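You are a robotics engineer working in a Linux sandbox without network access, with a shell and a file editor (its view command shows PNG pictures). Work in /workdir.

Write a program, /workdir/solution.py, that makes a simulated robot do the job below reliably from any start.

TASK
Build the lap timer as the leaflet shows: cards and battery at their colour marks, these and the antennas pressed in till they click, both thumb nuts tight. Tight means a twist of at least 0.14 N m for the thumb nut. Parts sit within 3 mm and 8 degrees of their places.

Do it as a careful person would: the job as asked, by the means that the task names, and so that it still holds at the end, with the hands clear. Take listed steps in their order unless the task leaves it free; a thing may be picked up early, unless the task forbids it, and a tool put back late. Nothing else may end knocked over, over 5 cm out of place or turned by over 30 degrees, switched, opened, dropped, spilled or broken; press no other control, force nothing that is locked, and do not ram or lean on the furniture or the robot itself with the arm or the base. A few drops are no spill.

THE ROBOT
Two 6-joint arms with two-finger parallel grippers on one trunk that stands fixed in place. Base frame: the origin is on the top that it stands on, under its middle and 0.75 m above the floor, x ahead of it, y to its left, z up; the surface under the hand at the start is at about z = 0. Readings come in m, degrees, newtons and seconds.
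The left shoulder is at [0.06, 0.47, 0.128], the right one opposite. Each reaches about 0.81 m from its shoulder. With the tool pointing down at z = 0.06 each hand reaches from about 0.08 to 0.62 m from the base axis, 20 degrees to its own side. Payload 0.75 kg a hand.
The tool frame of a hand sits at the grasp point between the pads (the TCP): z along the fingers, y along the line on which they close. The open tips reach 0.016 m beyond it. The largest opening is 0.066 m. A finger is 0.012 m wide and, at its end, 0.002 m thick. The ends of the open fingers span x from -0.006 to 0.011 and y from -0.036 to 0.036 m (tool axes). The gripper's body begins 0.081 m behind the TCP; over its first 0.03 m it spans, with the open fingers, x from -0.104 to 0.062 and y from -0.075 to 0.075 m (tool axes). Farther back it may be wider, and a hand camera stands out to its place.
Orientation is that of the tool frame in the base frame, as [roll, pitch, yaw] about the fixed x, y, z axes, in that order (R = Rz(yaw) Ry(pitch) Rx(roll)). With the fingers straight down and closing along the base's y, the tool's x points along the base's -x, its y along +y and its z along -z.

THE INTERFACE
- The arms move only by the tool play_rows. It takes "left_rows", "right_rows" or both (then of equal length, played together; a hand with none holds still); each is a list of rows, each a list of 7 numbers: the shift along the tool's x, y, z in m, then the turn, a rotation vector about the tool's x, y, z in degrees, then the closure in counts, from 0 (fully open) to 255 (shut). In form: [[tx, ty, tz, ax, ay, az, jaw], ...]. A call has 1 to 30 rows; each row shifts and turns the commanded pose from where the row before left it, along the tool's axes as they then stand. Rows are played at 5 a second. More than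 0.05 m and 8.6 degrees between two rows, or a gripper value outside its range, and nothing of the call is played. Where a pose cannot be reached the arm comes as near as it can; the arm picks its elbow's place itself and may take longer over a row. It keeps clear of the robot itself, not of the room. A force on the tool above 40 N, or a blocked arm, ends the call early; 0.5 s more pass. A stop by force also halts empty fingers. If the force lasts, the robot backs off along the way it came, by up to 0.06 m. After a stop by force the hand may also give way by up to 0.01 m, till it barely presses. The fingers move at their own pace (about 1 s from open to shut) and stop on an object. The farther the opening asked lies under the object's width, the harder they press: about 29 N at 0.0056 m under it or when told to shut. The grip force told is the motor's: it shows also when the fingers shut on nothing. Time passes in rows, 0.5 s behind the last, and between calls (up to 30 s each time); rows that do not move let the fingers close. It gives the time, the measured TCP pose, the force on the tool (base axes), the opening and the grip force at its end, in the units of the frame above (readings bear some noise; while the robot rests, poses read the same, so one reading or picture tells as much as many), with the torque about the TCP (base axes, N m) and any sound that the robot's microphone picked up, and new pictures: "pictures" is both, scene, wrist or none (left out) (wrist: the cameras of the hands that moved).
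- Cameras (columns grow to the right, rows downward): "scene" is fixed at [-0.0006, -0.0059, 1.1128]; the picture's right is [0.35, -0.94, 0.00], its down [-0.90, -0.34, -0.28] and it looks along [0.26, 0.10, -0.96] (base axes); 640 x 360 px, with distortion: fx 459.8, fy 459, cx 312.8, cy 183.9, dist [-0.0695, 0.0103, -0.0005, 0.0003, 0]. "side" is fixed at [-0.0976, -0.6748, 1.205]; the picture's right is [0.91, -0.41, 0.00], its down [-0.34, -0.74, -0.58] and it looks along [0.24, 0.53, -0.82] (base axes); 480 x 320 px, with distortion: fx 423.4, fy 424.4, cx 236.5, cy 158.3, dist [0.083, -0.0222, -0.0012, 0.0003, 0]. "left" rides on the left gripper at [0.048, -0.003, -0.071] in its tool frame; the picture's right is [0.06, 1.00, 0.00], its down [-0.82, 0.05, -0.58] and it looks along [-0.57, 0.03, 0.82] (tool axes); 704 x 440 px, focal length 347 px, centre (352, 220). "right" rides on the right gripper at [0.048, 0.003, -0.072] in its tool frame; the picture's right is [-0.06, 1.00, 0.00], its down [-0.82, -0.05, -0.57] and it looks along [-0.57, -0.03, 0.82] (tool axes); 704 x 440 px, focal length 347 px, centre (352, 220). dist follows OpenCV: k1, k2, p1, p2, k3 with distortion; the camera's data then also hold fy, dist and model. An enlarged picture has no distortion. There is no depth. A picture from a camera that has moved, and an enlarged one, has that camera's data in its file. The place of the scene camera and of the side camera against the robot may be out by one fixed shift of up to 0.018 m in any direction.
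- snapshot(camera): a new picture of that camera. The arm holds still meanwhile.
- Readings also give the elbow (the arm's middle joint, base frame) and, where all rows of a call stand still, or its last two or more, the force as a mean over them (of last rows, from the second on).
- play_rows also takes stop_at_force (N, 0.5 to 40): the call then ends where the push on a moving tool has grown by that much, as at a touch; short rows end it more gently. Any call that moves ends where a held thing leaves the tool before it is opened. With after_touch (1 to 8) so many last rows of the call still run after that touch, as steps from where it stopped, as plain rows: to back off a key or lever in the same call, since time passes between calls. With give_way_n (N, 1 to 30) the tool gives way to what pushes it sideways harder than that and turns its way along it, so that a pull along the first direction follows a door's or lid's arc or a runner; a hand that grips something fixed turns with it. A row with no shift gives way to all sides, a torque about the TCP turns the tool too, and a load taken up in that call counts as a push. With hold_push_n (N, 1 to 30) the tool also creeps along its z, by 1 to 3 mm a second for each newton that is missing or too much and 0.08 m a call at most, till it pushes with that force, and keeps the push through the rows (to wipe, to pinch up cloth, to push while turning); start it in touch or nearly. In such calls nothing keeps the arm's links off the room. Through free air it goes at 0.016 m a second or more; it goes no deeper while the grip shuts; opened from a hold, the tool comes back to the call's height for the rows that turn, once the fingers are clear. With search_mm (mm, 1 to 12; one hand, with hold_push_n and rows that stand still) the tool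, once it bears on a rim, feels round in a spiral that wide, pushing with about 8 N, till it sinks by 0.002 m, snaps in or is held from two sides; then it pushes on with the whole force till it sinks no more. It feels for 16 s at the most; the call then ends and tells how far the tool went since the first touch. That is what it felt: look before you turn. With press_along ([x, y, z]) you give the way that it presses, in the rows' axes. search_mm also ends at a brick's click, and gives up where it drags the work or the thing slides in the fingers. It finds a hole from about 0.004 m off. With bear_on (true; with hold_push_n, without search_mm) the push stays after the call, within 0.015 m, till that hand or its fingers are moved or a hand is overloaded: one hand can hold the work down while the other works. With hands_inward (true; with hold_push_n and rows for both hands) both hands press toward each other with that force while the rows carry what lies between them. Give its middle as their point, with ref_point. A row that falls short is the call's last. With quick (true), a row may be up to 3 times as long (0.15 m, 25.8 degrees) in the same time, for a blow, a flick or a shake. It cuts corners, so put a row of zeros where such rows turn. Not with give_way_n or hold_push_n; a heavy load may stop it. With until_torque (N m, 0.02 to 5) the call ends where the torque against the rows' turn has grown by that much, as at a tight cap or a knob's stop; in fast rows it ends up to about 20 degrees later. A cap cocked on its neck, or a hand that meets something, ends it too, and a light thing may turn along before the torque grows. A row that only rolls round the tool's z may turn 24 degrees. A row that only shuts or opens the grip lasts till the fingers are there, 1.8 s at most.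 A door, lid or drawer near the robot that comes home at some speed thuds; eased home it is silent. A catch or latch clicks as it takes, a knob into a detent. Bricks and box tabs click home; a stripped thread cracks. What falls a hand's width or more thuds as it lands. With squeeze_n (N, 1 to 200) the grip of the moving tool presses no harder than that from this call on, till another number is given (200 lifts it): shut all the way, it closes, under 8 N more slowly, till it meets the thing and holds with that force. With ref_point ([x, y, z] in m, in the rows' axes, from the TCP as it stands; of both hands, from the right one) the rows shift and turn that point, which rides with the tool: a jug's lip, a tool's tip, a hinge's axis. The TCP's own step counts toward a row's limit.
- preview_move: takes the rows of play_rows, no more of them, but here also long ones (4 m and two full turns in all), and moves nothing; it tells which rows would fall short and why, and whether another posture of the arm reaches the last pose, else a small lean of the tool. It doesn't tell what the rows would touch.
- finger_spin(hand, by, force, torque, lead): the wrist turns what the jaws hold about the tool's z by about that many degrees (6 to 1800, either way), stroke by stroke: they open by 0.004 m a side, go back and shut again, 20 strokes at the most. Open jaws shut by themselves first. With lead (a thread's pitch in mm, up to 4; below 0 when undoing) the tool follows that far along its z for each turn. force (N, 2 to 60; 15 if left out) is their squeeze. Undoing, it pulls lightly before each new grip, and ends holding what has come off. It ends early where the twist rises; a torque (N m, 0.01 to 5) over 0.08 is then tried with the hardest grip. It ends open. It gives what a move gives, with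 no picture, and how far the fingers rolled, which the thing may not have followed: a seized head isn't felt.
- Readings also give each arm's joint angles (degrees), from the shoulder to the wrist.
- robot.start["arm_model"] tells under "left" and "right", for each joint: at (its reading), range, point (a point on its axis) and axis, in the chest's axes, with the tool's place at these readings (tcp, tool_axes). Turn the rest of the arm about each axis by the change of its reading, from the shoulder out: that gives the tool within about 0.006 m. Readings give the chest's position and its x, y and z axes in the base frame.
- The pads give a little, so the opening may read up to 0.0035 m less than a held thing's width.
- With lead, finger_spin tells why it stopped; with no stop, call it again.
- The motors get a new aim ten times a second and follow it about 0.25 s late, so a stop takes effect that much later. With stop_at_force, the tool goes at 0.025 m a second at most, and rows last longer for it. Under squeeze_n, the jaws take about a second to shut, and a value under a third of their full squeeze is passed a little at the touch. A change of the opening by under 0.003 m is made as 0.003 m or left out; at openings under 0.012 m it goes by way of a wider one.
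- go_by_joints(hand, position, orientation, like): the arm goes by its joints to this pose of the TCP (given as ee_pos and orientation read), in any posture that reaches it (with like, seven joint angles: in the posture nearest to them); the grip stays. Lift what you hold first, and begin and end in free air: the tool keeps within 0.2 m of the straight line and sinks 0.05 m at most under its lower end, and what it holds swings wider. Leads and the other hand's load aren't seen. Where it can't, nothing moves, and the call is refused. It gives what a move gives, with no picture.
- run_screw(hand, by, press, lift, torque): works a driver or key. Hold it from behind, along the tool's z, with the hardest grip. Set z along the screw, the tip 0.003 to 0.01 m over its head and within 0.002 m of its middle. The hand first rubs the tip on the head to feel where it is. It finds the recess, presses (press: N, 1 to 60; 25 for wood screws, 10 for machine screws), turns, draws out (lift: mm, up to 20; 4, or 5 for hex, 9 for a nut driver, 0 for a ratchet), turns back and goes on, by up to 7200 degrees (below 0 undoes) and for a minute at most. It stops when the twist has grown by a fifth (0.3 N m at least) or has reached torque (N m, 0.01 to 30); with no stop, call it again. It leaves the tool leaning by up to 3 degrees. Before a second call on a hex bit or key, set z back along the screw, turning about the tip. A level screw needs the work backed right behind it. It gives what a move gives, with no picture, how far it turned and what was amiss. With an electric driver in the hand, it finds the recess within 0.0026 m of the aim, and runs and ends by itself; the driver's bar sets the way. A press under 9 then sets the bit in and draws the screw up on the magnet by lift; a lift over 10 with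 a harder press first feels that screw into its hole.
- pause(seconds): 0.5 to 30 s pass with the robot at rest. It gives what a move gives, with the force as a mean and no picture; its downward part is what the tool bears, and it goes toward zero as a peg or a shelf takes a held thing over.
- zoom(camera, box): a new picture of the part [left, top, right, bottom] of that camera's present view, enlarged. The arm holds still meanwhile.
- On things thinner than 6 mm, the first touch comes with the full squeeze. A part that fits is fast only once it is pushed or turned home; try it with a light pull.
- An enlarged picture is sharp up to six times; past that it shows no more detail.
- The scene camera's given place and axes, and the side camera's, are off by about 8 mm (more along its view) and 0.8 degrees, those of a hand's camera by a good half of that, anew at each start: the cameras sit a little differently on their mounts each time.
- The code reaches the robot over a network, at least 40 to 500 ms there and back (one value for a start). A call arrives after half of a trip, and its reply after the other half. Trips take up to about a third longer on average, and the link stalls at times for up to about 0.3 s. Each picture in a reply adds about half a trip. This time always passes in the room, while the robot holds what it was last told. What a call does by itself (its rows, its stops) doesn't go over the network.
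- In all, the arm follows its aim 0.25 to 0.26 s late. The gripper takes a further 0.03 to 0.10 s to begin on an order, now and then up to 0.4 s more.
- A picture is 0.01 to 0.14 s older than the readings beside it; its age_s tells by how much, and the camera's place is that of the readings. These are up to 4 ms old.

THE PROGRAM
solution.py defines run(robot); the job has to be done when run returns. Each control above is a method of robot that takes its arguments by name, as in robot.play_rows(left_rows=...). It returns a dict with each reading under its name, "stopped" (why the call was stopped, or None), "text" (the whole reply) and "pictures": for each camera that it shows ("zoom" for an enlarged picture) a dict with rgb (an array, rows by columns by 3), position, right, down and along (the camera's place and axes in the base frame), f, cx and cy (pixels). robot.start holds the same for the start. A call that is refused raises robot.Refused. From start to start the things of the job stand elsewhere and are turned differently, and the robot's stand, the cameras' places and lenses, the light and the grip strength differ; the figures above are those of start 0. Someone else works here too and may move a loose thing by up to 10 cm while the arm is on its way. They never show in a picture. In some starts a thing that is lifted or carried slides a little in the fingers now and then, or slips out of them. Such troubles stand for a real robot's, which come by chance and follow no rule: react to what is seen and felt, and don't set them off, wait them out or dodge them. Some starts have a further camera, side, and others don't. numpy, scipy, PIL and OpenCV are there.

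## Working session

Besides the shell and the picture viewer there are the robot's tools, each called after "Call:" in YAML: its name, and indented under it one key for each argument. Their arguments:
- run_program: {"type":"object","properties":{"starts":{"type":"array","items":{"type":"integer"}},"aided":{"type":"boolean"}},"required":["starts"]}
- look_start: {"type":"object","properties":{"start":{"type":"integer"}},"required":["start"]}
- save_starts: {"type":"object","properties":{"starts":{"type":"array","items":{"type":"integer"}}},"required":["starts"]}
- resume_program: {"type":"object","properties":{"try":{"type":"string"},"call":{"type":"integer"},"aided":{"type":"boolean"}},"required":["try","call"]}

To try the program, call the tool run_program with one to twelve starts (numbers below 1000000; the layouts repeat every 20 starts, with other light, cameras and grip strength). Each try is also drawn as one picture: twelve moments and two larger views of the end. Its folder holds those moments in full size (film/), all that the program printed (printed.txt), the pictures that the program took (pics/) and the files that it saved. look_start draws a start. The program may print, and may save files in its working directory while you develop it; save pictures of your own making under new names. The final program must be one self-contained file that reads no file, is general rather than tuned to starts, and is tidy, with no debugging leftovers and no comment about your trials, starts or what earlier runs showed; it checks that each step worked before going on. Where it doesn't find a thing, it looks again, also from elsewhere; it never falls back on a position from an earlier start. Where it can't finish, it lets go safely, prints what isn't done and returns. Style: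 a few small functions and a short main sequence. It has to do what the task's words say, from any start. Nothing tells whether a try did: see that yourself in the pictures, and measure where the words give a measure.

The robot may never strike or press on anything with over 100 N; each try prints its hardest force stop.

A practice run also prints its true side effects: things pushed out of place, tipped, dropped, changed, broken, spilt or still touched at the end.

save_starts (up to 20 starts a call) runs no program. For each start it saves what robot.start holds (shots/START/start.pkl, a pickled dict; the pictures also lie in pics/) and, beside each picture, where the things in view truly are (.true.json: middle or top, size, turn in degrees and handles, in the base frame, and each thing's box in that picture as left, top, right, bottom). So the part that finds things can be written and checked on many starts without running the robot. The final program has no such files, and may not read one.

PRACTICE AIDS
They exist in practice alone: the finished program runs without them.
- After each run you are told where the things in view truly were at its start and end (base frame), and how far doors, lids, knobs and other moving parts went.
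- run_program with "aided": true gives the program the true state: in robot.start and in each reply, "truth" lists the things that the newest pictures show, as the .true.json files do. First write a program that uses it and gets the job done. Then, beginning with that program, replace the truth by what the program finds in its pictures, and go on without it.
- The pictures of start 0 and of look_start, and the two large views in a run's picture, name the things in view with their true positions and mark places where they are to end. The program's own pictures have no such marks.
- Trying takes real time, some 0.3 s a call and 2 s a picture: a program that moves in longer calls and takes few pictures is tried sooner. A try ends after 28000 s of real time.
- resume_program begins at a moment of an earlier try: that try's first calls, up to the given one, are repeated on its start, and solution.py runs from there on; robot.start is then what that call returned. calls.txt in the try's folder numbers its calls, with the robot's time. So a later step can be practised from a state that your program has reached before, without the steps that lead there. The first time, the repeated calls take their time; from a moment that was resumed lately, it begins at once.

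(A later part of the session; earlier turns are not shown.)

```bash
cd /workdir && cat src/4_parts.py src/5_robot.py
```

```text
# ---------------------------------------------------------------- the parts (origin: middle of the face they sit on)

CARD_SLOTS = {"red": -80, "yellow": -44, "blue": -8, "orange": 28}
SOCKETS, STUDS = (-81, -27, 27, 81), (-112, 112)
PLATE_TOP, BOARD_TOP, HOLDER_TOP, COVER_HEIGHT, STUD_TOP = 16.0, 17.7, 14.0, 39.0, 62.5

MARKS = [patch(72, -38, 17.5, 26, 7.6, "red"),
         *(patch(x, y, 17.5, 20, 8.4, colour) for colour, x in CARD_SLOTS.items() for y in (-36.8, 0.8))]

BASE = [block((-128, 128), (-56, 56), (0, PLATE_TOP - 0.5)), patch(0, -18, 17.1, 208, 48, "green", 4), *MARKS,
        *(disc(x, 38, 16.3, size, colour) for x in SOCKETS for size, colour in ((14.4, "brass"), (5.8, "dark"))),
        *(lathe(x, -18, [(4.3, PLATE_TOP), (4.3, STUD_TOP)]) for x in STUDS)]

BATTERY = [block((-11, 11), (-12.4, 22), (0.1, 29.9), "dark", 1.7), block((-11, 11), (-22, -12.4), (0, 30), "red", 1.7),
           *(lathe(0, y, [(size, 0), (size, -6), (size - 1.5, -7)], "brass") for y, size in ((-9.5, 4.1), (9.5, 2.6)))]

COVER = [block((-122, 122), (-29, 29), (0, COVER_HEIGHT), "any", 0.5),
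         *(patch(11 * i, 11 * j, 39.1, 11, 11, "dark", 3.5) for i in range(-7, 8) for j in (-1, 0, 1) if (i + j) % 2),
         *(disc(x, 0, 39.1, 6.1, "any") for x in STUDS)]

NUT = [lathe(0, 0, [(17.8, 0), (18.8, 0.6), (18.8, 11), (18.5, 12.8)], "brass"), disc(0, 0, 12.9, 6.3, "any")]

ANTENNA = [lathe(0, 0, [(16, 49.3), (18, 50.3), (18, 63.3), (13, 66)], "purple"),
           lathe(0, 0, [(5.8, 10.7), (5.8, 49.3)], "dark"), lathe(0, 0, [(11.5, 0), (11.5, 10.7)], "brass"),
           lathe(0, 0, [(4, -8), (4, 0)])]


LEAFLET = [block((-210, 210), (0, 305), (-40, -1)), patch(0, 154, 0, 420, 302, "table", 8).inverted(),
           disc(-114, 129, 0, 24, "tan"), *(disc(x, 80, 0, 7, "purple") for x in (124, 143, 162, 181))]


def card_shape(colour):
    shields = [patch(-side * 11, 0, 4.55, 14, 22, colour).inverted().placed(turn("y", side * np.pi / 2))
               for side in (1, -1)]
    return [block((-4.05, 4.05), (-16.9, 16.9), (0, 30), colour, 0.9), block((-4.5, 4.5), (-11, 11), (-0.5, 18)),
            block((-1.5, 1.5), (-11, 11), (-7, 0)), *shields]


class Grip:
    """A way to hold a part: the tool's pose in the part's axes, the width between the pads and how poor it is."""

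    def __init__(self, tool, width, cost=0.0):
        self.tool, self.width, self.cost = tool, width, cost
        self.opening = min(width + 16 * MM, OPEN)


def grips(point, headings, angles, width, cost=0.0, shallow=0):
    """Grips with the pads at a point; at heading 0 they close along y, and the angle turns the hand about that line."""
    return [Grip(shift(*np.multiply(point, MM)) @ turn("z", heading * DEG) @ turn("y", (180 + angle) * DEG)
                 @ shift(*-PAD) @ shift(z=-shallow * MM), width * MM, cost) for heading in headings for angle in angles]


class Thing:
    """A shape, the poses in which it can rest, its symmetric turns, and its spot: colour, size, x, y, z."""

    def __init__(self, name, shape, rests, spins, spot):
        self.name, self.shape, self.rests = name, shape, rests
        self.colour, self.spot_size, self.spot = spot[0], spot[1] * MM, np.multiply(spot[2:], MM)
        self.spins = turn("z", np.arange(spins) * 2 * np.pi / spins)
        self.low, self.high = extent(shape)
        self.plain = disc(0, 0, 12, 13, None).points if shape is NUT else self.spot[None]
        self.pose, self.placed = None, False


class Part(Thing):
    """A thing with a seat on the base, which it meets at the height rim, lowered from hover above that."""

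    def __init__(self, looks, seat, grips, rim, hover=12, clicks=True, holder=(25, 25)):
        super().__init__(*looks)
        self.seat, self.rim, self.hover = shift(*np.multiply(seat, MM)), rim * MM, hover * MM
        self.grips, self.clicks, self.holder, self.balls = grips, clicks, holder, box_balls(self.low, self.high)
        self.slack = self.shape is NUT

    def done(self):
        return self.placed and not self.slack


def resting(height, axis="y", angle=0):
    return shift(z=height * MM) @ turn(axis, angle * DEG)


ENDS, FACES = (0, 180), (90, -90)
NEAR_UPRIGHT, ASLANT = (0, 15, -15, 30, -30, 45, -45), (60, -60, 90, -90)


def card(colour):
    by_view_of_face = ((0, -15, -30, -45), 0), ((30,), 0.2), ((15, 45), 0.6)
    ways = [grip for angles, cost in by_view_of_face for grip in grips((0, 0, 20), ENDS, angles, 33.8, cost)]
    ways += grips((0, 0, 20), FACES, NEAR_UPRIGHT + ASLANT, 9, 0.6)
    ways += grips((0, 0, 15), ENDS, (45, -45) + ASLANT, 33.8, 1, 4)
    looks = colour + " card", card_shape(colour), [resting(HOLDER_TOP), resting(4.5, "y", 90)], 2, (colour, 22, 0, 0, 17)
    return Part(looks, (CARD_SLOTS[colour], -18, BOARD_TOP), ways, 7, holder=(62, 25))


def battery():
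    ways = (grips((0, 0, 21), ENDS, NEAR_UPRIGHT, 44, 0.2) + grips((0, 0, 21), FACES, NEAR_UPRIGHT, 22)
            + grips((0, 0, 13), ENDS, ASLANT + (75, -75, 105, -105, 120, -120, 180), 44, 0.5) + grips((0, 0, 13), FACES, ASLANT, 22, 0.5))
    rests = [resting(HOLDER_TOP), resting(30, "y", 180),
             *(resting(height, axis, angle) for height, axis in ((11, "y"), (22, "x")) for angle in (90, -90))]
    return Part(("battery", BATTERY, rests, 1, ("red", 21, 0, -17, 15)), (72, -18, BOARD_TOP), ways, 7)


def cover():
    ways = [grip for x in (0, 10, -10) for grip in grips((x, 0, 28), ENDS, (0, 15, -15, -30, -45), 58, abs(x) / 20)]
    return Part(("cover", COVER, [resting(0)], 2, ("dark", 58, 0, 0, 39)), (0, -18, PLATE_TOP), ways, 10.5, 38, False)


def nut(number):
    looks = f"thumb nut {number + 1}", NUT, [resting(0), resting(10, "y", 90)], 12, ("brass", 19, 0, 0, 6.5)
    return Part(looks, (STUDS[number], -18, PLATE_TOP + COVER_HEIGHT), grips((0, 0, 10), [0], NEAR_UPRIGHT, 20), 7.5,
                clicks=False)


def antenna(number):
    by_view_of_foot = ((0, -15), 0), ((15, -30), 0.5), ((30, 45, -45, *ASLANT), 2)
    ways = [grip for angles, cost in by_view_of_foot for grip in grips((0, 0, 56.5), [0], angles, 18, cost)]
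    ways += grips((0, 0, 5.3), [0], (90, -90), 11.5, 1, 2)
    looks = f"antenna {number + 1}", ANTENNA, [resting(HOLDER_TOP), resting(5.75, "y", 86.3)], 12, ("purple", 19, 0, 0, 57)
    return Part(looks, (SOCKETS[number], 38, PLATE_TOP), ways, 8)
# ---------------------------------------------------------------- what is known of the robot and the work

class Belief:
    """Kalman filter for the errors of arms and cameras, the base's place and the place of the part in work."""

    ARM = np.r_[[2 * DEG] * 6, [2 * MM] * 3, [0.25 * DEG] * 3, [0.5 * MM] * 3, [8 * MM] * 3, [DEG] * 3]
    SLICES = {"left": slice(0, 21), "right": slice(21, 42), "scene": slice(42, 48), "base": slice(48, 51),
              "part": slice(51, 57)}
    PAD_PLAY = np.array([1, 0, 1, 0, 1, 0])

    def __init__(self):
        self.state = np.zeros(57)
        self.doubt = np.diag(np.r_[self.ARM, self.ARM, [12 * MM] * 3, [0.7 * DEG] * 3, np.zeros(9)] ** 2)
        self.follow(np.eye(4), spread(1, 1))

    def of(self, name):
        return self.state[self.SLICES[name]]

    def base(self):
        return shift(*self.of("base")[:2]) @ turn("z", self.of("base")[2])

    def held(self):
        """The part's pose in the axes of the hand that carries it, or else in the room."""
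        return self.before @ from_vec(self.of("part")) @ self.after

    def part(self):
        return self.carrier.pose() @ self.held() if self.carrier else self.held()

    def loosen(self, name, doubt):
        self.doubt[self.SLICES[name], self.SLICES[name]] += doubt

    def restart(self, name, state, doubt):
        where = self.SLICES[name]
        self.state[where], self.doubt[where], self.doubt[:, where] = state, 0, 0
        self.loosen(name, doubt)

    def follow(self, T, doubt):
        """Takes up a loose part; its errors are reckoned along the room's axes."""
        self.carrier, self.before, self.after = None, shift(*T[:3, 3]), frame(T[:3, :3])
        self.restart("part", 0, doubt)

    def drop(self):
        """The part is no longer carried."""
        self.follow(self.part(), spread([1.5, 1.5, 3], 2))

    def hand_to(self, arm, grip):
        """The pads have shut on the part: they centre it and leave it free only in their own plane."""
        before, after = shift(*PAD), inv(grip.tool @ shift(*PAD))
        pose, J, _ = self.predict(lambda: inv(arm.pose() @ before) @ self.part() @ inv(after))
        change = np.eye(len(self.state))
        change[self.SLICES["part"]] = J * self.PAD_PLAY[:, None]
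        self.state[self.SLICES["part"]], self.doubt = to_vec(pose) * self.PAD_PLAY, change @ self.doubt @ change.T
        self.carrier, self.before, self.after = arm, before, after
        self.loosen("part", spread([0.4, 0.15, 0.4], [0.3, 0.6, 0.3]))

    def sliding(self):
        """Covariance of a held part's slide between the pads, which is mostly downward."""
        down = np.r_[self.carrier.pose()[2, :3], 0, 0, 0] * self.PAD_PLAY * MM
        return spread([0.35, 0.05, 0.35], [0.1, 1, 0.1]) + np.outer(down, down)

    def predict(self, function):
        """A pose that depends on the state, its Jacobian and its covariance."""
        kept = self.state

        def at(state):
            self.state = state
            return function()

        J = jacobian(at, kept)
        return at(kept), J, J @ self.doubt @ J.T

    def learn(self, view, shape, function, name=None, jump=None, play=0, least=0.35):
        """Fits a shape whose pose before the camera the function predicts, and tells whether it was seen.

        Where the picture speaks for it, the named part of the state may have jumped, with that covariance."""
        guess, J, doubt = self.predict(function)
        doubt = 1.001 * doubt + view.noise(shape, guess) + play
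        fit = view.best_fit(shape, guess, doubt)
        step = to_vec(inv(guess) @ fit.pose)
        surprised = step @ np.linalg.solve(doubt, step) > 20
        if name and (surprised or fit.share < 0.75):
            wider = doubt + J[:, self.SLICES[name]] @ jump @ J[:, self.SLICES[name]].T
            other = view.best_fit(shape, guess, wider)
            if other.good(least) and other.hits > (0.95 if surprised else 1.25) * fit.hits:
                self.loosen(name, jump)
                fit, doubt = other, wider
        if fit.good(least):
            gain = self.doubt @ J.T @ inv(doubt)
            self.state = self.state + gain @ to_vec(inv(guess) @ fit.pose)
            self.doubt = self.doubt - gain @ (doubt - fit.doubt) @ gain.T
        return fit.good(least)

    def touch(self, height):
        """The part has been felt to bear at this height; what the cameras got wrong in depth is put right."""
        pose, J, _ = self.predict(self.part)
        row = pose[2, :3] @ J[:3]
        self.state = self.state + self.doubt @ row / (row @ self.doubt @ row + (0.5 * MM) ** 2) * (height - pose[2, 3])


# ---------------------------------------------------------------- arms

FRICTION = np.array([0.3, 0.57, 0.53, 0.17, 0.2, 0.35]) * DEG
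SAG = np.array([0, 2.1, 2.0, 3.0, 2.4, 0]) * DEG
STIFFNESS = np.array([80, 250, 235, 43, 68, 10.0])
PARKED = np.array([0, -42, 113, 0, 109, 0]) * DEG


class Arm:
    """One arm. Poses are true ones; q holds the joints as read, aim the joints as commanded."""

    def __init__(self, cell, name):
        self.cell, self.name, self.mirror = cell, name, -1 if name == "left" else 1
        self.shoulder = shift(0.06, -self.mirror * 0.47, 0.128)
        self.read(cell.robot.start)
        self.lens = View(cell.robot.start["pictures"][name])
        self.mount = inv(self.told_pose(self.q)) @ self.lens.told_pose
        self.aim, self.jaw = self.q, 0

    def read(self, reply):
        axes = Rotation.from_euler("xyz", reply[self.name + "_orientation"], degrees=True).as_matrix()
        q = joints_for(self.mirror, inv(self.shoulder) @ frame(axes, reply[self.name + "_ee_pos"]))
        rounded = np.delete(reply[self.name + "_joint angles"], 2) * DEG
        self.q = q if abs(q - rounded).max() < DEG else rounded
        self.opening = reply[self.name + "_gripper_width"]

    def told_pose(self, q):
        return self.shoulder @ links(self.mirror, q)[2]

    def pose(self, q=None):
        error = self.cell.belief.of(self.name)
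        tool = links(self.mirror, (self.q if q is None else q) + error[:6])[2]
        return self.shoulder @ from_vec(error[6:12]) @ tool @ shift(*error[12:15])

    def solve(self, T):
        error = self.cell.belief.of(self.name)
        return joints_for(self.mirror, inv(self.shoulder @ from_vec(error[6:12])) @ T @ shift(*-error[12:15])) - error[:6]

    def eye(self):
        """The camera's pose in the tool's axes."""
        return self.mount @ from_vec(self.cell.belief.of(self.name)[15:])

    def camera(self):
        return self.pose() @ self.eye()

    def balls(self, q, opening):
        wrist = links(self.mirror, q)[1]
        forearm = np.array([(-x, 0, 0, 40 * MM) for x in np.linspace(0.06, FOREARM, 5)])
        forearm = carry(self.shoulder @ wrist, forearm)
        return np.concatenate([carry(self.pose(q), hand_balls(opening)), forearm], -2)

    def backed(self, q, distance, way=UP):
        """The joints with the tool moved that way, or else with the arm leant back."""
        T = self.pose(q)
        straight = self.solve(shift(*way * distance) @ T)
        if in_range(straight) and abs(straight - q).max() < 1:
            return straight
        return q - np.eye(6)[1] * distance / max(norm((T - self.shoulder)[:2, 3]), 0.3)

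    def levers(self, q, point=(0, 0, 0)):
        """How fast a point of the tool rises with each joint."""
        heights = (self.pose(q + 1e-5 * np.eye(7, 6)) @ np.r_[point, 1])[:, 2]
        return (heights[:6] - heights[6]) / 1e-5

    def aim_for(self, goal, way):
        """The aim at which joints that come this way, dragged by friction and weight, rest at the goal."""
        return goal + FRICTION * np.clip(way / (0.3 * DEG), -1, 1) + SAG * self.levers(goal)

    def check(self, reply):
        if reply["stopped"]:
            self.aim = self.q
            raise Failed(reply["stopped"])

    def go(self, aim):
        """Goes by the joints, or in rows where that is refused, as close to the other hand."""
        if not np.isfinite(aim).all():
            raise Failed("a pose is out of reach")
        T = self.told_pose(aim)
        try:
            reply = self.cell.call("go_by_joints", hand=self.name, position=T[:3, 3].tolist(),
                                   orientation=Rotation.from_matrix(T[:3, :3]).as_euler("xyz", degrees=True).tolist(),
                                   like=np.insert(aim / DEG, 2, 0).tolist())
        except Failed:
            return self.ease_to(aim)
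        self.aim = aim
        self.check(reply)

    def move(self, goal):
        self.go(self.aim_for(goal, goal - self.q))

    def relax(self):
        self.move(self.q)

    def play(self, rows, **options):
        return self.cell.call("play_rows", **{self.name + "_rows": [[*row, self.jaw] for row in rows]}, **options)

    def ease_to(self, aim):
        """Shifts the aim evenly and waits a moment."""
        if not np.isfinite(aim).all():
            raise Failed("a pose is out of reach")
        poses = self.told_pose(np.linspace(self.aim, aim, int(np.clip(abs(aim - self.aim).max() / DEG, 6, 29))))
        rows = [(to_vec(inv(a) @ b) / [1, 1, 1, DEG, DEG, DEG]).tolist() for a, b in zip(poses, poses[1:])]
        reply = self.play(rows + [[0] * 6] * 2)
        self.aim = aim
        self.check(reply)

    def drag(self, T):
        """Pulls harder and harder till a load that holds back has followed to a pose."""
        self.relax()
        for _ in range(7):
            self.ease_to(self.aim + 0.6 * (self.solve(T) - self.q))
            if norm((self.pose() - T)[:3, 3]) < 3 * MM:
                break

    def grip(self, opening, squeeze=200):
        self.jaw = int(np.clip(255 * (1 - opening / OPEN), 0, 255))
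        self.play([[0] * 6], squeeze_n=squeeze)


class Approach:
    """Brings the tool to one spot time after time with each joint from the same side, and learns what is amiss."""

    def __init__(self, arm, away):
        self.arm, self.trim, self.landings = arm, np.zeros(6), 0
        self.idle = abs(away) < 0.35 * DEG
        self.side = np.where(self.idle | (away < 0), -1, 1)
        self.away = np.where(self.idle, 0, self.side * np.maximum(abs(away), 0.8 * DEG))

    def aim(self, T):
        return self.arm.aim_for(self.arm.solve(T), -self.side) + self.trim

    def land(self, T):
        arm, start = self.arm, self.arm.solve(T) + self.away
        if norm((arm.pose() - arm.pose(start))[:3, 3]) > 6 * MM:
            arm.move(start)
        arm.move(start + self.idle * self.side * 0.7 * DEG)
        arm.go(self.aim(T) + self.away)
        arm.go(self.aim(T))

    def settle(self, T, tolerance, tries=4):
        """Lands till the tool is blocked or within the tolerance, which is looser in height; returns the miss."""
        for _ in range(tries):
            self.land(T)
            self.landings += 1
            self.trim += (self.arm.solve(T) - self.arm.q).clip(-DEG / 2, DEG / 2) / min(self.landings + 0.2, 2)
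            miss = norm((self.arm.pose() - T)[:3, 3] * [1, 1, 0.6])
            if miss < tolerance or miss > 10 * MM:
                break
        return miss

    def press(self, T, point, force):
        """Loads the soft joints so that a point of the tool pushes straight down and nothing pushes sideways."""
        self.arm.ease_to(self.aim(T) - force * self.arm.levers(self.arm.q, point) / STIFFNESS)
```

```bash
cd /workdir && cat src/6_planning.py src/7_cell.py
```

```text
# ---------------------------------------------------------------- planning

TRUNK_FOOT = np.array([[0, 0, 28, 57]]) * MM
ARM_FEET = np.array([(60, y, radius, top) for y in (470, -470) for radius, top in ((108, 85), (70, 160))]) * MM
FIXTURES = [(np.eye(4), (-300, -27, 0), (27, 27, 1000)),
            *((shift(y=y), (-900, -200, 0), (900, 200, 150)) for y in (0.82, -0.82))]


class Room:
    """Bodies that the arms and their loads keep clear of."""

    def __init__(self, cell, without, with_base=True):
        base = cell.belief.base()
        boxes = [*FIXTURES, *cell.holders.values()]
        boxes += [(pose, part.low / MM, part.high / MM) for part, pose in cell.known(without)
                  if with_base or not part.placed]
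        if with_base:
            boxes += [(base, (-128, -56, 0), (128, 56, BOARD_TOP))]
        if not cell.cover.placed:
            boxes += [(base @ shift(x * MM, -18 * MM), (-3, -3, 0), (3, 3, STUD_TOP)) for x in STUDS]
        self.boxes = [(inv(T @ shift(*np.add(low, high) * MM / 2)), np.subtract(high, low) * MM / 2)
                      for T, low, high in boxes]

    def gaps(self, balls):
        """The least gap from each set of balls to the table and to each body, body by body."""
        centres, radii = balls[..., :3], balls[..., 3]
        beyond = itertools.chain((abs(apply(back, centres)) - half for back, half in self.boxes),
                                 (np.stack([norm(centres[..., :2] - foot[:2], axis=-1), centres[..., 2]], -1) - foot[2:]
                                  for foot in ARM_FEET))
        return np.array([(centres[..., 2] - radii).min(-1), gap_between(balls, TRUNK_FOOT),
                         *((norm(b.clip(0), axis=-1) + b.max(-1).clip(max=0) - radii).min(-1) for b in beyond)])


def strain(q):
    """The cost of postures: it rises at full stretch and near the joints' limits, and is infinite beyond them."""
    margin, stretch = np.minimum(q - JOINT_LOW, JOINT_HIGH - q), ramp(q[..., 2], 62 * DEG, JOINT_LOW[2])
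    return np.where(in_range(q), (ramp(margin, 12 * DEG, 0) ** 2).sum(-1) + 10 * stretch**2, np.inf)


def tucked(q):
    return np.r_[q[0], PARKED[1:5], q[5]]


def load_balls(cell, arm, q):
    """Balls for an arm and for what it carries."""
    balls = arm.balls(q, arm.opening)
    if cell.belief.carrier is not arm:
        return balls
    return np.concatenate([balls, carry(arm.pose(q) @ cell.belief.held(), cell.work.balls)], -2)


def route(cell, arm, goal):
    """The way to the goal, as postures, that is short and keeps well clear."""
    room, start, other = Room(cell, cell.work if cell.belief.carrier else None), arm.q, cell.other(arm)

    def cost(stops):
        q = np.vstack([np.linspace(a, b, 2 + int(abs(b - a).max() / (3 * DEG))) for a, b in zip([start] + stops, stops)])
        balls = load_balls(cell, arm, q)
        gap = np.minimum(room.gaps(balls).min(0), gap_between(balls, other.balls(other.q, other.opening)))
        if gap.min() < min(gap[0], gap[-1], 5 * MM) - 3 * MM:
            return np.inf
        steps = norm(np.diff(balls[..., :3], axis=0), axis=-1).max(1)
        return 0.03 * len(stops) + steps @ (1 + 30 * ramp(gap[1:], 30 * MM, 0) ** 2)

    def at_level(q, level):
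        return [arm.backed(q, level - arm.pose(q)[2, 3])] if level > arm.pose(q)[2, 3] + 10 * MM else []

    in_the_open = [arm.solve(shift(0.25, -arm.mirror * y, 0.19) @ DOWN)[:5] for y in (0.05, 0.25)]
    middles = [[], [tucked(start)], [tucked(goal)], [tucked(start), tucked(goal)],
               *([np.r_[q, start[5]], np.r_[q, goal[5]]] for q in in_the_open)]
    ways = [at_level(start, level) + middle + at_level(goal, level) + [goal] for level in (0, 0.09, 0.13, 0.18)
            for middle in middles]
    costs = [cost(stops) for stops in ways]
    if np.isinf(min(costs)):
        raise Failed("there is no clear way for the arm")
    return ways[np.argmin(costs)]


def viewpoints(cell, arm, point, distance, count):
    """Postures, as unlike each other as may be, in which the hand's camera looks down at a point."""
    round_ = turn("z", np.arange(12) * np.pi / 6)
    slants = (round_[:, None] @ turn("y", np.array([0, 15, 30, 45]) * DEG)).reshape(-1, 1, 4, 4)
    cameras = shift(*point) @ slants @ round_ @ DOWN @ shift(z=-distance)
    q = arm.solve(cameras.reshape(-1, 4, 4) @ inv(arm.eye()))
    q = q[(strain(q) < 0.5) & (abs(q[:, 3]) < 60 * DEG)]
    q = q[Room(cell, None).gaps(arm.balls(q, OPEN)).min(0) > 45 * MM]
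    chosen = list(q[np.argsort(arm.pose(q)[:, 2, 2] + (arm.pose(q) @ arm.eye())[:, 2, 2])[:1]])
    while 0 < len(chosen) < count:
        chosen.append(q[norm((q[:, None] - chosen) * [1, 1, 1, 1, 1, 0.4], axis=2).min(1).argmax()])
    return chosen


class Planner:
    """Chooses hand and grip for a part, and what to do with it once it is held."""

    DETOUR = 3
    MEETINGS = np.array([frame(axes, (x, 0, 0.2)) for x in (0.22, 0.3)
                         for axes in Rotation.random(1500, random_state=0).as_matrix()])

    def __init__(self, cell, part):
        self.cell, self.part, self.room = cell, part, Room(cell, part)
        self.stopover_cost = self.DETOUR * (3 if part.clicks else 1)
        self.seating = {(arm, grip): self.seating_effort(arm, grip) for arm in cell.arms for grip in part.grips}

    def seating_effort(self, arm, grip):
        seats = self.cell.belief.base() @ self.part.seat @ shift(z=3 * MM) @ self.part.spins
        return self.effort(arm, grip, seats, self.part.rim + self.part.hover + 2 * MM)

    def effort(self, arm, grip, poses, lift=25 * MM):
        """How awkward it is to hold the part at each pose and to lift it straight up from there."""
        T = poses @ grip.tool
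        q = arm.solve(np.array([T, shift(z=lift) @ T]))
        cost = (strain(q).mean(0) + (np.arccos(-T[:, 2, 2].clip(-1, 1)) / (45 * DEG)) ** 2 + ramp(T[:, 2, 0], 0, -1)
                + (norm((T - arm.shoulder)[:, :2, 3], axis=1) / 0.7) ** 2 + grip.cost)
        cost[abs(T[:, 2, 1]) > 0.4] = np.inf
        able = np.isfinite(cost)
        if able.any():
            gaps = self.room.gaps(arm.balls(q[:, able], grip.opening)).min(1)
            cost[able] += np.where(gaps.min(0) > 0, 2 * (ramp(gaps, 10 * MM, 0) ** 2).sum(0), np.inf)
        return cost

    def first_hold(self):
        """The arm, the grip and the part's pose, turned to suit that grip."""
        poses = self.part.pose @ self.part.spins
        efforts = {hold: self.effort(*hold, poses) for hold in self.seating}
        costs = {hold: effort.min() + self.seating[hold].min() for hold, effort in efforts.items()}
        for hold in sorted(efforts, key=lambda hold: efforts[hold].min()):
            if efforts[hold].min() + self.DETOUR < min(costs.values()):
                costs[hold] = efforts[hold].min() + self.onward(*hold)[0]
        best = min(costs, key=costs.get)
        if np.isinf(costs[best]):
            raise Failed(f"no hand can take the {self.part.name} to its place")
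        return *best, poses[efforts[best].argmin()]

    def onward(self, arm, grip):
        """The cheapest next step with the part held so: its cost, its action and that action's arguments."""
        seating = self.seating_effort(arm, grip)
        options = [(seating.min(), insert, (arm, self.part.spins[seating.argmin()]))]
        if seating.min() > self.DETOUR and self.part.clicks:
            options += self.handovers(arm, grip)
        if min(option[0] for option in options) > self.stopover_cost:
            options += self.stopovers(arm, grip)
        return min(options, key=lambda option: option[0])

    def handovers(self, giver, grip):
        taker, options = self.cell.other(giver), []
        for new in sorted(self.part.grips, key=lambda new: self.seating[taker, new].min())[:16]:
            T = inv(grip.tool) @ self.part.spins @ new.tool
            gaps = np.min([gap_between(carry(T @ shift(z=-back), hand_balls(width)), hand_balls(grip.opening))
                           for width, back in ((new.width, 0), (new.opening, 0), (new.opening, 15 * MM))], 0)
            cost = self.DETOUR + self.seating[taker, new].min() + 3 * ramp(gaps.max(), 10 * MM, 0) ** 2
            if gaps.max() > 2 * MM:
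                options.append((cost, hand_over, (giver, new, self.part.spins[gaps.argmax()])))
        return options

    def meeting(self, giver, held, tool):
        """The giver's posture for a handover; held is the part in its hand, tool the taker's in the part's axes."""
        taker = self.cell.other(giver)
        a, b = giver.solve(self.MEETINGS @ inv(held)), taker.solve(self.MEETINGS @ tool)
        cost = strain(a) + strain(b) + strain(taker.solve(self.MEETINGS @ tool @ shift(z=-60 * MM)))
        cost += np.nan_to_num(a[:, 3] ** 2 + b[:, 3] ** 2 + 0.1 * (a[:, 5] ** 2 + b[:, 5] ** 2))
        for k in np.argsort(cost)[:40]:
            if np.isfinite(cost[k]) and self.room.gaps(np.vstack([giver.balls(a[k], OPEN),
                                                                  taker.balls(b[k], OPEN)])).min() > 30 * MM:
                return a[k]
        raise Failed("the hands have no place to meet")

    def free_spots(self, axes):
        """Free places on the table for the part, tilted like these axes and turned any way."""
        balls = carry(frame(axes), self.part.balls)
        grid = np.array([shift(x, y, -balls[:, 2].min()) for x in np.arange(0.14, 0.5, 0.02)
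                         for y in np.arange(-0.3, 0.31, 0.02)])
        poses = (grid[:, None] @ turn("z", np.arange(24) * np.pi / 12)).reshape(-1, 4, 4)
        lower = balls[balls[:, 2] < balls[:, 2].min() + 15 * MM]
        return poses[self.room.gaps(carry(poses, lower))[1:].min(0) > 15 * MM] @ frame(axes)

    def spots(self):
        return self.free_spots(np.eye(3))

    def from_spots(self):
        holds = sorted(self.seating, key=lambda hold: self.seating[hold].min())[:4]
        return np.min([self.effort(*hold, self.spots) + self.seating[hold].min() for hold in holds], 0)

    def stopovers(self, arm, grip):
        best = np.argsort(self.from_spots)[:400]
        costs = self.stopover_cost + self.effort(arm, grip, self.spots[best]) - grip.cost + self.from_spots[best]
        return [(costs.min(), set_down, (arm, self.spots[best[costs.argmin()]]))] if len(best) else []
# ---------------------------------------------------------------- the workplace

BASE_CREEP = np.diag([MM, MM, 0.5 * DEG]) ** 2
NEARER = np.diag([0.2, 0.2, 0.2, 1])


class Cell:
    """The robot, the parts and all that is known of them."""

    def __init__(self, robot):
        self.robot, self.belief, self.heard = robot, Belief(), ""
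        self.scene_size = robot.start["pictures"]["scene"]["rgb"].shape[:2]
        self.arms = [Arm(self, "left"), Arm(self, "right")]
        self.leaflet = Thing("leaflet", LEAFLET, [resting(0, "x", 61)], 1, ("tan", 20, -114, 129, 0))
        self.cover = cover()
        self.parts = [*map(card, CARD_SLOTS), battery(), self.cover, *map(nut, range(2)), *map(antenna, range(4))]
        self.base_found, self.base_home, self.holders, self.work, self.grip = False, None, {}, None, None
        self.decoys = []

    def call(self, control, **arguments):
        try:
            reply = getattr(self.robot, control)(**arguments)
        except self.robot.Refused as refusal:
            raise Failed(str(refusal))
        if "left_ee_pos" in reply:
            for arm in self.arms:
                arm.read(reply)
        self.heard += reply.get("heard", "")
        return reply

    def other(self, arm):
        return self.arms[arm is self.arms[0]]

    def place_of(self, part):
        if part is self.work and self.belief.carrier:
            return self.belief.part()
        return self.belief.base() @ part.seat if part.placed and self.base_found else part.pose

    def present_grip(self):
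        """The grip as it is now, after any sliding in the fingers."""
        return Grip(inv(self.belief.held()), self.grip.width, self.grip.cost)

    def missing(self):
        return [part for part in self.parts if not part.placed and self.place_of(part) is None]

    def note_holders(self):
        """Boxes that take in the holders, from the parts that stand in them."""
        for part in self.parts:
            if part.pose is not None and np.allclose(part.pose[2, 2:], [1, HOLDER_TOP * MM]):
                x, y = part.holder
                self.holders[part] = part.pose, (-x, -y, -HOLDER_TOP), (x, y, 0)

    def known(self, without):
        places = ((part, self.place_of(part)) for part in (self.leaflet, *self.parts) if part is not without)
        return [(part, pose) for part, pose in places if pose is not None]

    def platforms(self):
        """The boxes, in mm, on which a thing may come to lie."""
        base = self.belief.base()
        return [*self.holders.values(), (base, (-128, -56, 0), (128, 56, PLATE_TOP))] + self.cover.placed * [
            (base @ self.cover.seat, self.cover.low / MM, self.cover.high / MM)]

    def floor_under(self, eye, way):
        """The height of the surface that bears a small thing seen that way."""
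        floors = [0]
        for T, low, high in self.platforms():
            top = T[2, 3] + high[2] * MM
            x, y, _ = apply(inv(T), eye + way * (top + 6 * MM - eye[2]) / way[2]) / MM
            floors.append(top * (low[0] < x < high[0] and low[1] < y < high[1]))
        return max(floors)

    def travel(self, arm, goal):
        if not np.isfinite(goal).all():
            raise Failed("a pose is out of reach")
        for stop in route(self, arm, goal):
            for q in np.linspace(arm.q, stop, 2 + int(abs((stop - arm.q) * [1, 1, 1, 1, 1, 0.4]).max()))[1:]:
                arm.move(q)

    def park(self, arm):
        if abs(arm.q - PARKED)[:5].max() > 5 * DEG:
            self.travel(arm, PARKED)

    def look(self, arm):
        return View(arm.play([[0] * 6], pictures="wrist")["pictures"][arm.name])

    def screen(self, view, camera, without, marks=()):
        """Tells a view what may hide things from it, and before which marks of the base no border can be told."""
        things = [(arm.pose() @ shift(y=side * arm.opening / 2), FINGERS[side]) for arm in self.arms for side in (1, -1)]
        things += [(pose, part.shape) for part, pose in self.known(without)]
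        masks = [block(*(np.transpose(extent([mark])) / MM + [-1, 1])) for mark in marks]
        view.screen([(inv(camera) @ pose, shape) for pose, shape in things]
                    + [(NEARER @ inv(camera) @ self.belief.base(), masks)])

    def showing(self, arm, q):
        """How many border points of the base the hand's camera would have in view in a posture."""
        present, arm.q = arm.q, q
        self.screen(arm.lens, arm.camera(), None)
        points, _, _ = arm.lens.samples(BASE, inv(arm.camera()) @ self.belief.base())
        arm.q = present
        return len(points)

    def see_base(self, arm, view):
        """Updates the base's place, by its own marks and by the cover once that is on."""
        def before_camera(seat=np.eye(4)):
            return lambda: inv(arm.camera()) @ self.belief.base() @ seat

        self.belief.loosen("base", BASE_CREEP)
        seen = False
        if self.cover.placed:
            self.screen(view, arm.camera(), self.cover)
            seen = self.belief.learn(view, COVER, before_camera(self.cover.seat), "base", 36 * BASE_CREEP,
                                     spread(0.7, 0.3))
        self.screen(view, arm.camera(), None)
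        if not self.belief.learn(view, BASE, before_camera(), "base", (9 if seen else 36) * BASE_CREEP) and not seen:
            raise Failed("the base is not where it was")

    def see_work(self, arm, view):
        """Updates the place of the part in work, be it in a hand or lying about."""
        belief, part, jump, least = self.belief, self.work, spread([8, 8, 3], [4, 4, 10]), 0.47
        if belief.carrier:
            belief.loosen("part", belief.sliding())
            jump, least = 25 * belief.sliding() + spread(0, [0, 9, 0]), 0.35
        self.screen(view, arm.camera(), part, [mark for mark in MARKS if mark.colour == part.colour])
        play = spread(0, 1.7 * MM / norm(part.high - part.low) / DEG)
        if not belief.learn(view, part.shape, lambda: inv(arm.camera()) @ belief.part(), "part", jump, play, least):
            self.decoys.append((part.colour, belief.part()[:2, 3]))
            raise Failed(f"the {part.name} is not where it was")
```

```bash
cd /workdir && cat src/8_finding.py src/A_main.py
```

```text
# ---------------------------------------------------------------- finding things

NUDGES = np.array(list(itertools.product((-4, 0, 4), repeat=2)))
LOOKOUTS = (0.2, 0.12), (0.36, 0.33), (0.17, 0.3), (0.36, 0.1)


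def levelled(rgb):
    """A picture with its brightness bent so that the table has a middle tone."""
    value, table = rgb.max(2) / 255, likeness(rgb / 255, "table") > 0.5
    power = np.clip(np.log(0.62) / np.log(0.99 * np.median(value[table])), 0.7, 1.8) if table.mean() > 0.03 else 1
    return np.float32(rgb * np.maximum(value, 0.02)[..., None] ** (power - 1))


def overview(cell):
    """The scene camera's picture, enlarged piece by piece and put together."""
    height, width = cell.scene_size
    boxes = [[i * width // 3, j * height // 3, (i + 1) * width // 3, (j + 1) * height // 3]
             for i in range(3) for j in range(3)]
    tiles = [cell.call("zoom", camera="scene", box=box)["pictures"]["zoom"] for box in boxes]
    middle = tiles[4]
    whole = dict(middle, rgb=np.zeros((3 * height, 3 * width, 3), np.float32), cx=middle["cx"] + width,
                 cy=middle["cy"] + height)
    for tile in tiles:
        scale = whole["f"] / tile["f"]
        x, y = (whole[c] - 0.5 - scale * (tile[c] - 0.5) for c in ("cx", "cy"))
        cv2.warpAffine(levelled(tile["rgb"]), np.array([[scale, 0, x], [0, scale, y]]), (3 * width, 3 * height),
                       whole["rgb"], borderMode=cv2.BORDER_TRANSPARENT)
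    return View(whole)


def rests_along(thing, eye, ray, floor):
    """The poses, sorted by how it rests, that a thing may have if its spot of colour lies on a ray."""
    step = np.clip(12 * MM / norm(thing.high - thing.low), 3 * DEG, 15 * DEG)
    for rest in thing.rests:
        upright = rest[2, 2] > 0.99
        headings = turn("z", np.arange(0, 2 * np.pi / len(thing.spins) ** upright, step))
        poses = shift(z=max(floor - upright * rest[2, 3], 0)) @ headings @ rest
        spots = (poses @ np.r_[thing.spot, 1])[:, :3]
        poses[:, :3, 3] += eye + ray * (spots[:, 2:] - eye[2]) / ray[2] - spots
        yield poses


def find(cell, view, camera, thing):
    """Where a thing rests, judged from the spots of its colour that no known thing explains; or None."""
    def merit(pose):
        score, most = view.match(thing.shape, inv(camera) @ pose, NUDGES)
        return score.max() / (most + 30)

    def refined(guess):
        axes = np.kron(np.eye(2), guess[:3, :3])
        fit = view.best_fit(thing.shape, inv(camera) @ guess, axes.T @ spread([6, 6, 2], [1, 1, 6]) @ axes)
        pose = camera @ fit.pose
        level = shift(*pose[:2, 3], guess[2, 3]) @ turn("z", heading_of(pose @ inv(guess))) @ frame(guess[:3, :3])
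        refuted = any(name == thing.colour and norm(place - pose[:2, 3]) < 25 * MM for name, place in cell.decoys)
        against = 0.22 * refuted + 0.35 * ramp(view.mottle(fit.pose, thing.plain), 0.05, 0.12)
        return merit(pose) + fit.hits / (fit.count + 30) + 0.05 * (guess[2, 2] > 0.99) - against, level

    eye, guesses, loose = camera[:3, 3], [], isinstance(thing, Part)
    marks = apply(inv(camera) @ cell.belief.base(), [piece.points.mean(0) for piece in BASE[2:-2]])
    cell.screen(view, camera, thing)
    for ray, angle in view.spots(thing.colour, thing.spot_size / eye[2]):
        way = camera[:3, :3] @ ray
        if way[2] > -0.1:
            continue
        floor = cell.floor_under(eye, way) if loose else 0
        distance = (max(thing.rests[0][2, 3], floor) + thing.rests[0][2, :3] @ thing.spot - eye[2]) / way[2]
        x, y, _ = eye + way * distance
        explained = (view.hidden(ray[None] * (distance + 4 * MM))[0]
                     or loose and norm(marks - ray * marks[:, 2:], axis=1).min() < 5 * MM)
        if -0.1 < x < 0.85 and abs(y) < 0.62 and 0.55 < angle * distance / thing.spot_size < 1.9 and not explained:
            guesses += [max(poses, key=merit) for poses in rests_along(thing, eye, way, floor)]
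    quality, pose = max(map(refined, sorted(guesses, key=merit)[-10:]), key=lambda option: option[0], default=(0, None))
    return pose if quality > 0.54 else None


def find_base(cell, view, camera):
    """Finds the base together with the parts on it; the cover looks alike both ways, so then its heading is kept."""
    placed = [part for part in cell.parts if part.placed]
    spots = [("blue", 14, CARD_SLOTS["blue"], 0.8, BOARD_TOP)]
    spots += [(part.colour, part.spot_size / MM, *apply(part.seat, part.spot) / MM) for part in placed[:6]]
    shape = BASE + [piece.placed(part.seat) for part in placed for piece in part.shape]
    pose = find(cell, view, camera(), Thing("base", shape, [resting(0)], 1, spots[-1]))
    if pose is not None:
        if cell.cover.placed and np.cos(heading_of(pose) - heading_of(cell.belief.base())) < 0:
            pose = pose @ cell.cover.seat @ cell.cover.spins[1] @ inv(cell.cover.seat)
        if norm(apply(pose - cell.belief.base(), BASE[0].corners), axis=1).max() > 8 * MM:
            cell.belief.restart("base", [*pose[:2, 3], heading_of(pose)], 900 * BASE_CREEP)
        cell.belief.loosen("base", 4 * BASE_CREEP)
        cell.belief.learn(view, shape, lambda: inv(camera()) @ cell.belief.base())
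    cell.base_found = pose is not None


def search(cell, view, camera):
    """Looks in one view for each thing whose place is not known; camera gives the view's pose."""
    if cell.leaflet.pose is None:
        cell.leaflet.pose = find(cell, view, camera(), cell.leaflet)
    if not cell.base_found:
        find_base(cell, view, camera)
    for part in cell.missing() if cell.base_found else ():
        part.pose = find(cell, view, camera(), part)


def take_nearest_first(cell):
    """Sorts the places of parts that are alike, so that one that has fallen on the base is cleared away first."""
    for shape in (NUT, ANTENNA):
        alike = [part for part in cell.parts if part.shape is shape and not part.placed and part.pose is not None]
        poses = sorted((part.pose for part in alike), key=lambda pose: norm((pose - cell.belief.base())[:2, 3]))
        for part, pose in zip(alike, poses):
            part.pose = pose


def survey(cell):
    """Finds everything afresh: with the scene camera, and what that leaves open with the hands' cameras."""
    for arm in cell.arms:
        cell.park(arm)
    view, cell.base_found = overview(cell), False
    for thing in (cell.leaflet, *cell.parts):
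        thing.pose = None
    search(cell, view, lambda: view.told_pose @ from_vec(cell.belief.of("scene")))
    for (x, y), arm in itertools.product(LOOKOUTS, cell.arms):
        if cell.missing() or not cell.base_found:
            for q in viewpoints(cell, arm, (x, -arm.mirror * y, 0), 0.33, 1):
                cell.travel(arm, q)
                search(cell, cell.look(arm), arm.camera)
                cell.park(arm)
    if not cell.base_found:
        raise Failed("the base is not to be seen")
    if cell.missing():
        cell.decoys.clear()
    take_nearest_first(cell)
    cell.note_holders()


def calibrate(cell):
    """Learns the errors of both arms and their cameras from the fingers and from views of the base."""
    survey(cell)
    for arm in cell.arms:
        cell.belief.learn(cell.look(arm), finger_edges(arm.opening), lambda: inv(arm.eye()))
        for q in viewpoints(cell, arm, apply(cell.belief.base(), [0, 0, BOARD_TOP * MM]), 0.21, 5):
            cell.travel(arm, q)
            cell.see_base(arm, cell.look(arm))
        cell.park(arm)
    cell.base_home = cell.belief.base()
# ---------------------------------------------------------------- the job

def advance(cell, part):
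    """Takes the next step that brings a part nearer to its place."""
    carrier = cell.belief.carrier
    if part.placed:
        return tighten(cell)
    if not carrier:
        if part.pose is None:
            raise Failed(f"the {part.name} is not to be seen")
        return take(cell, *Planner(cell, part).first_hold())
    cost, action, arguments = Planner(cell, part).onward(carrier, cell.present_grip())
    if np.isinf(cost):
        raise Failed(f"the {part.name} cannot be brought to its place")
    action(cell, *arguments)


def stand_back(cell):
    """Takes the strain off both arms, opens hands that carry nothing and draws them back."""
    belief = cell.belief
    if belief.carrier and not holds(belief.carrier, cell.grip):
        belief.drop()
    for arm in sorted(cell.arms, key=lambda arm: arm is belief.carrier):
        if abs(arm.q - PARKED)[:5].max() > 5 * DEG:
            arm.relax()
            if arm is not belief.carrier:
                arm.grip(arm.opening + 10 * MM)
            arm.move(arm.backed(arm.q, 40 * MM, UP if arm is belief.carrier else -arm.pose()[:3, 2]))


def fit(cell, part):
    """Brings one part to its place; after a mishap it looks at everything anew and goes on from there."""
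    mishaps = 0
    while not part.done():
        cell.work = part
        try:
            if mishaps:
                stand_back(cell)
                survey(cell)
            while not part.done():
                advance(cell, part)
        except Failed as trouble:
            print(f"{part.name}: {trouble}")
            if cell.grip:
                cell.grip.cost += mishaps
            mishaps += 1
            if mishaps > 7:
                raise


def give_up(cell):
    """Lays what is still held on a free place of the table."""
    stand_back(cell)
    arm = cell.belief.carrier
    if arm:
        planner = Planner(cell, cell.work)
        spots = planner.free_spots(cell.belief.part()[:3, :3])
        set_down(cell, arm, spots[planner.effort(arm, cell.present_grip(), spots).argmin()])


def attempt(step, *arguments):
    try:
        step(*arguments)
    except Failed as trouble:
        print(trouble)
        return False
    return True


def build(cell):
    for arm in cell.arms:
        arm.move(tucked(arm.q))
        arm.move(PARKED)
    if not any(attempt(calibrate, cell) for _ in range(3)):
        raise Failed("the arms could not take their bearings")
    survey(cell)
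    for part in cell.parts:
        fit(cell, part)


def run(robot):
    cell = Cell(robot)
    if not attempt(build, cell):
        attempt(give_up, cell)
        print("Not done:", ", ".join(part.name for part in cell.parts if not part.done()))
    for arm in cell.arms:
        attempt(cell.park, arm)
```

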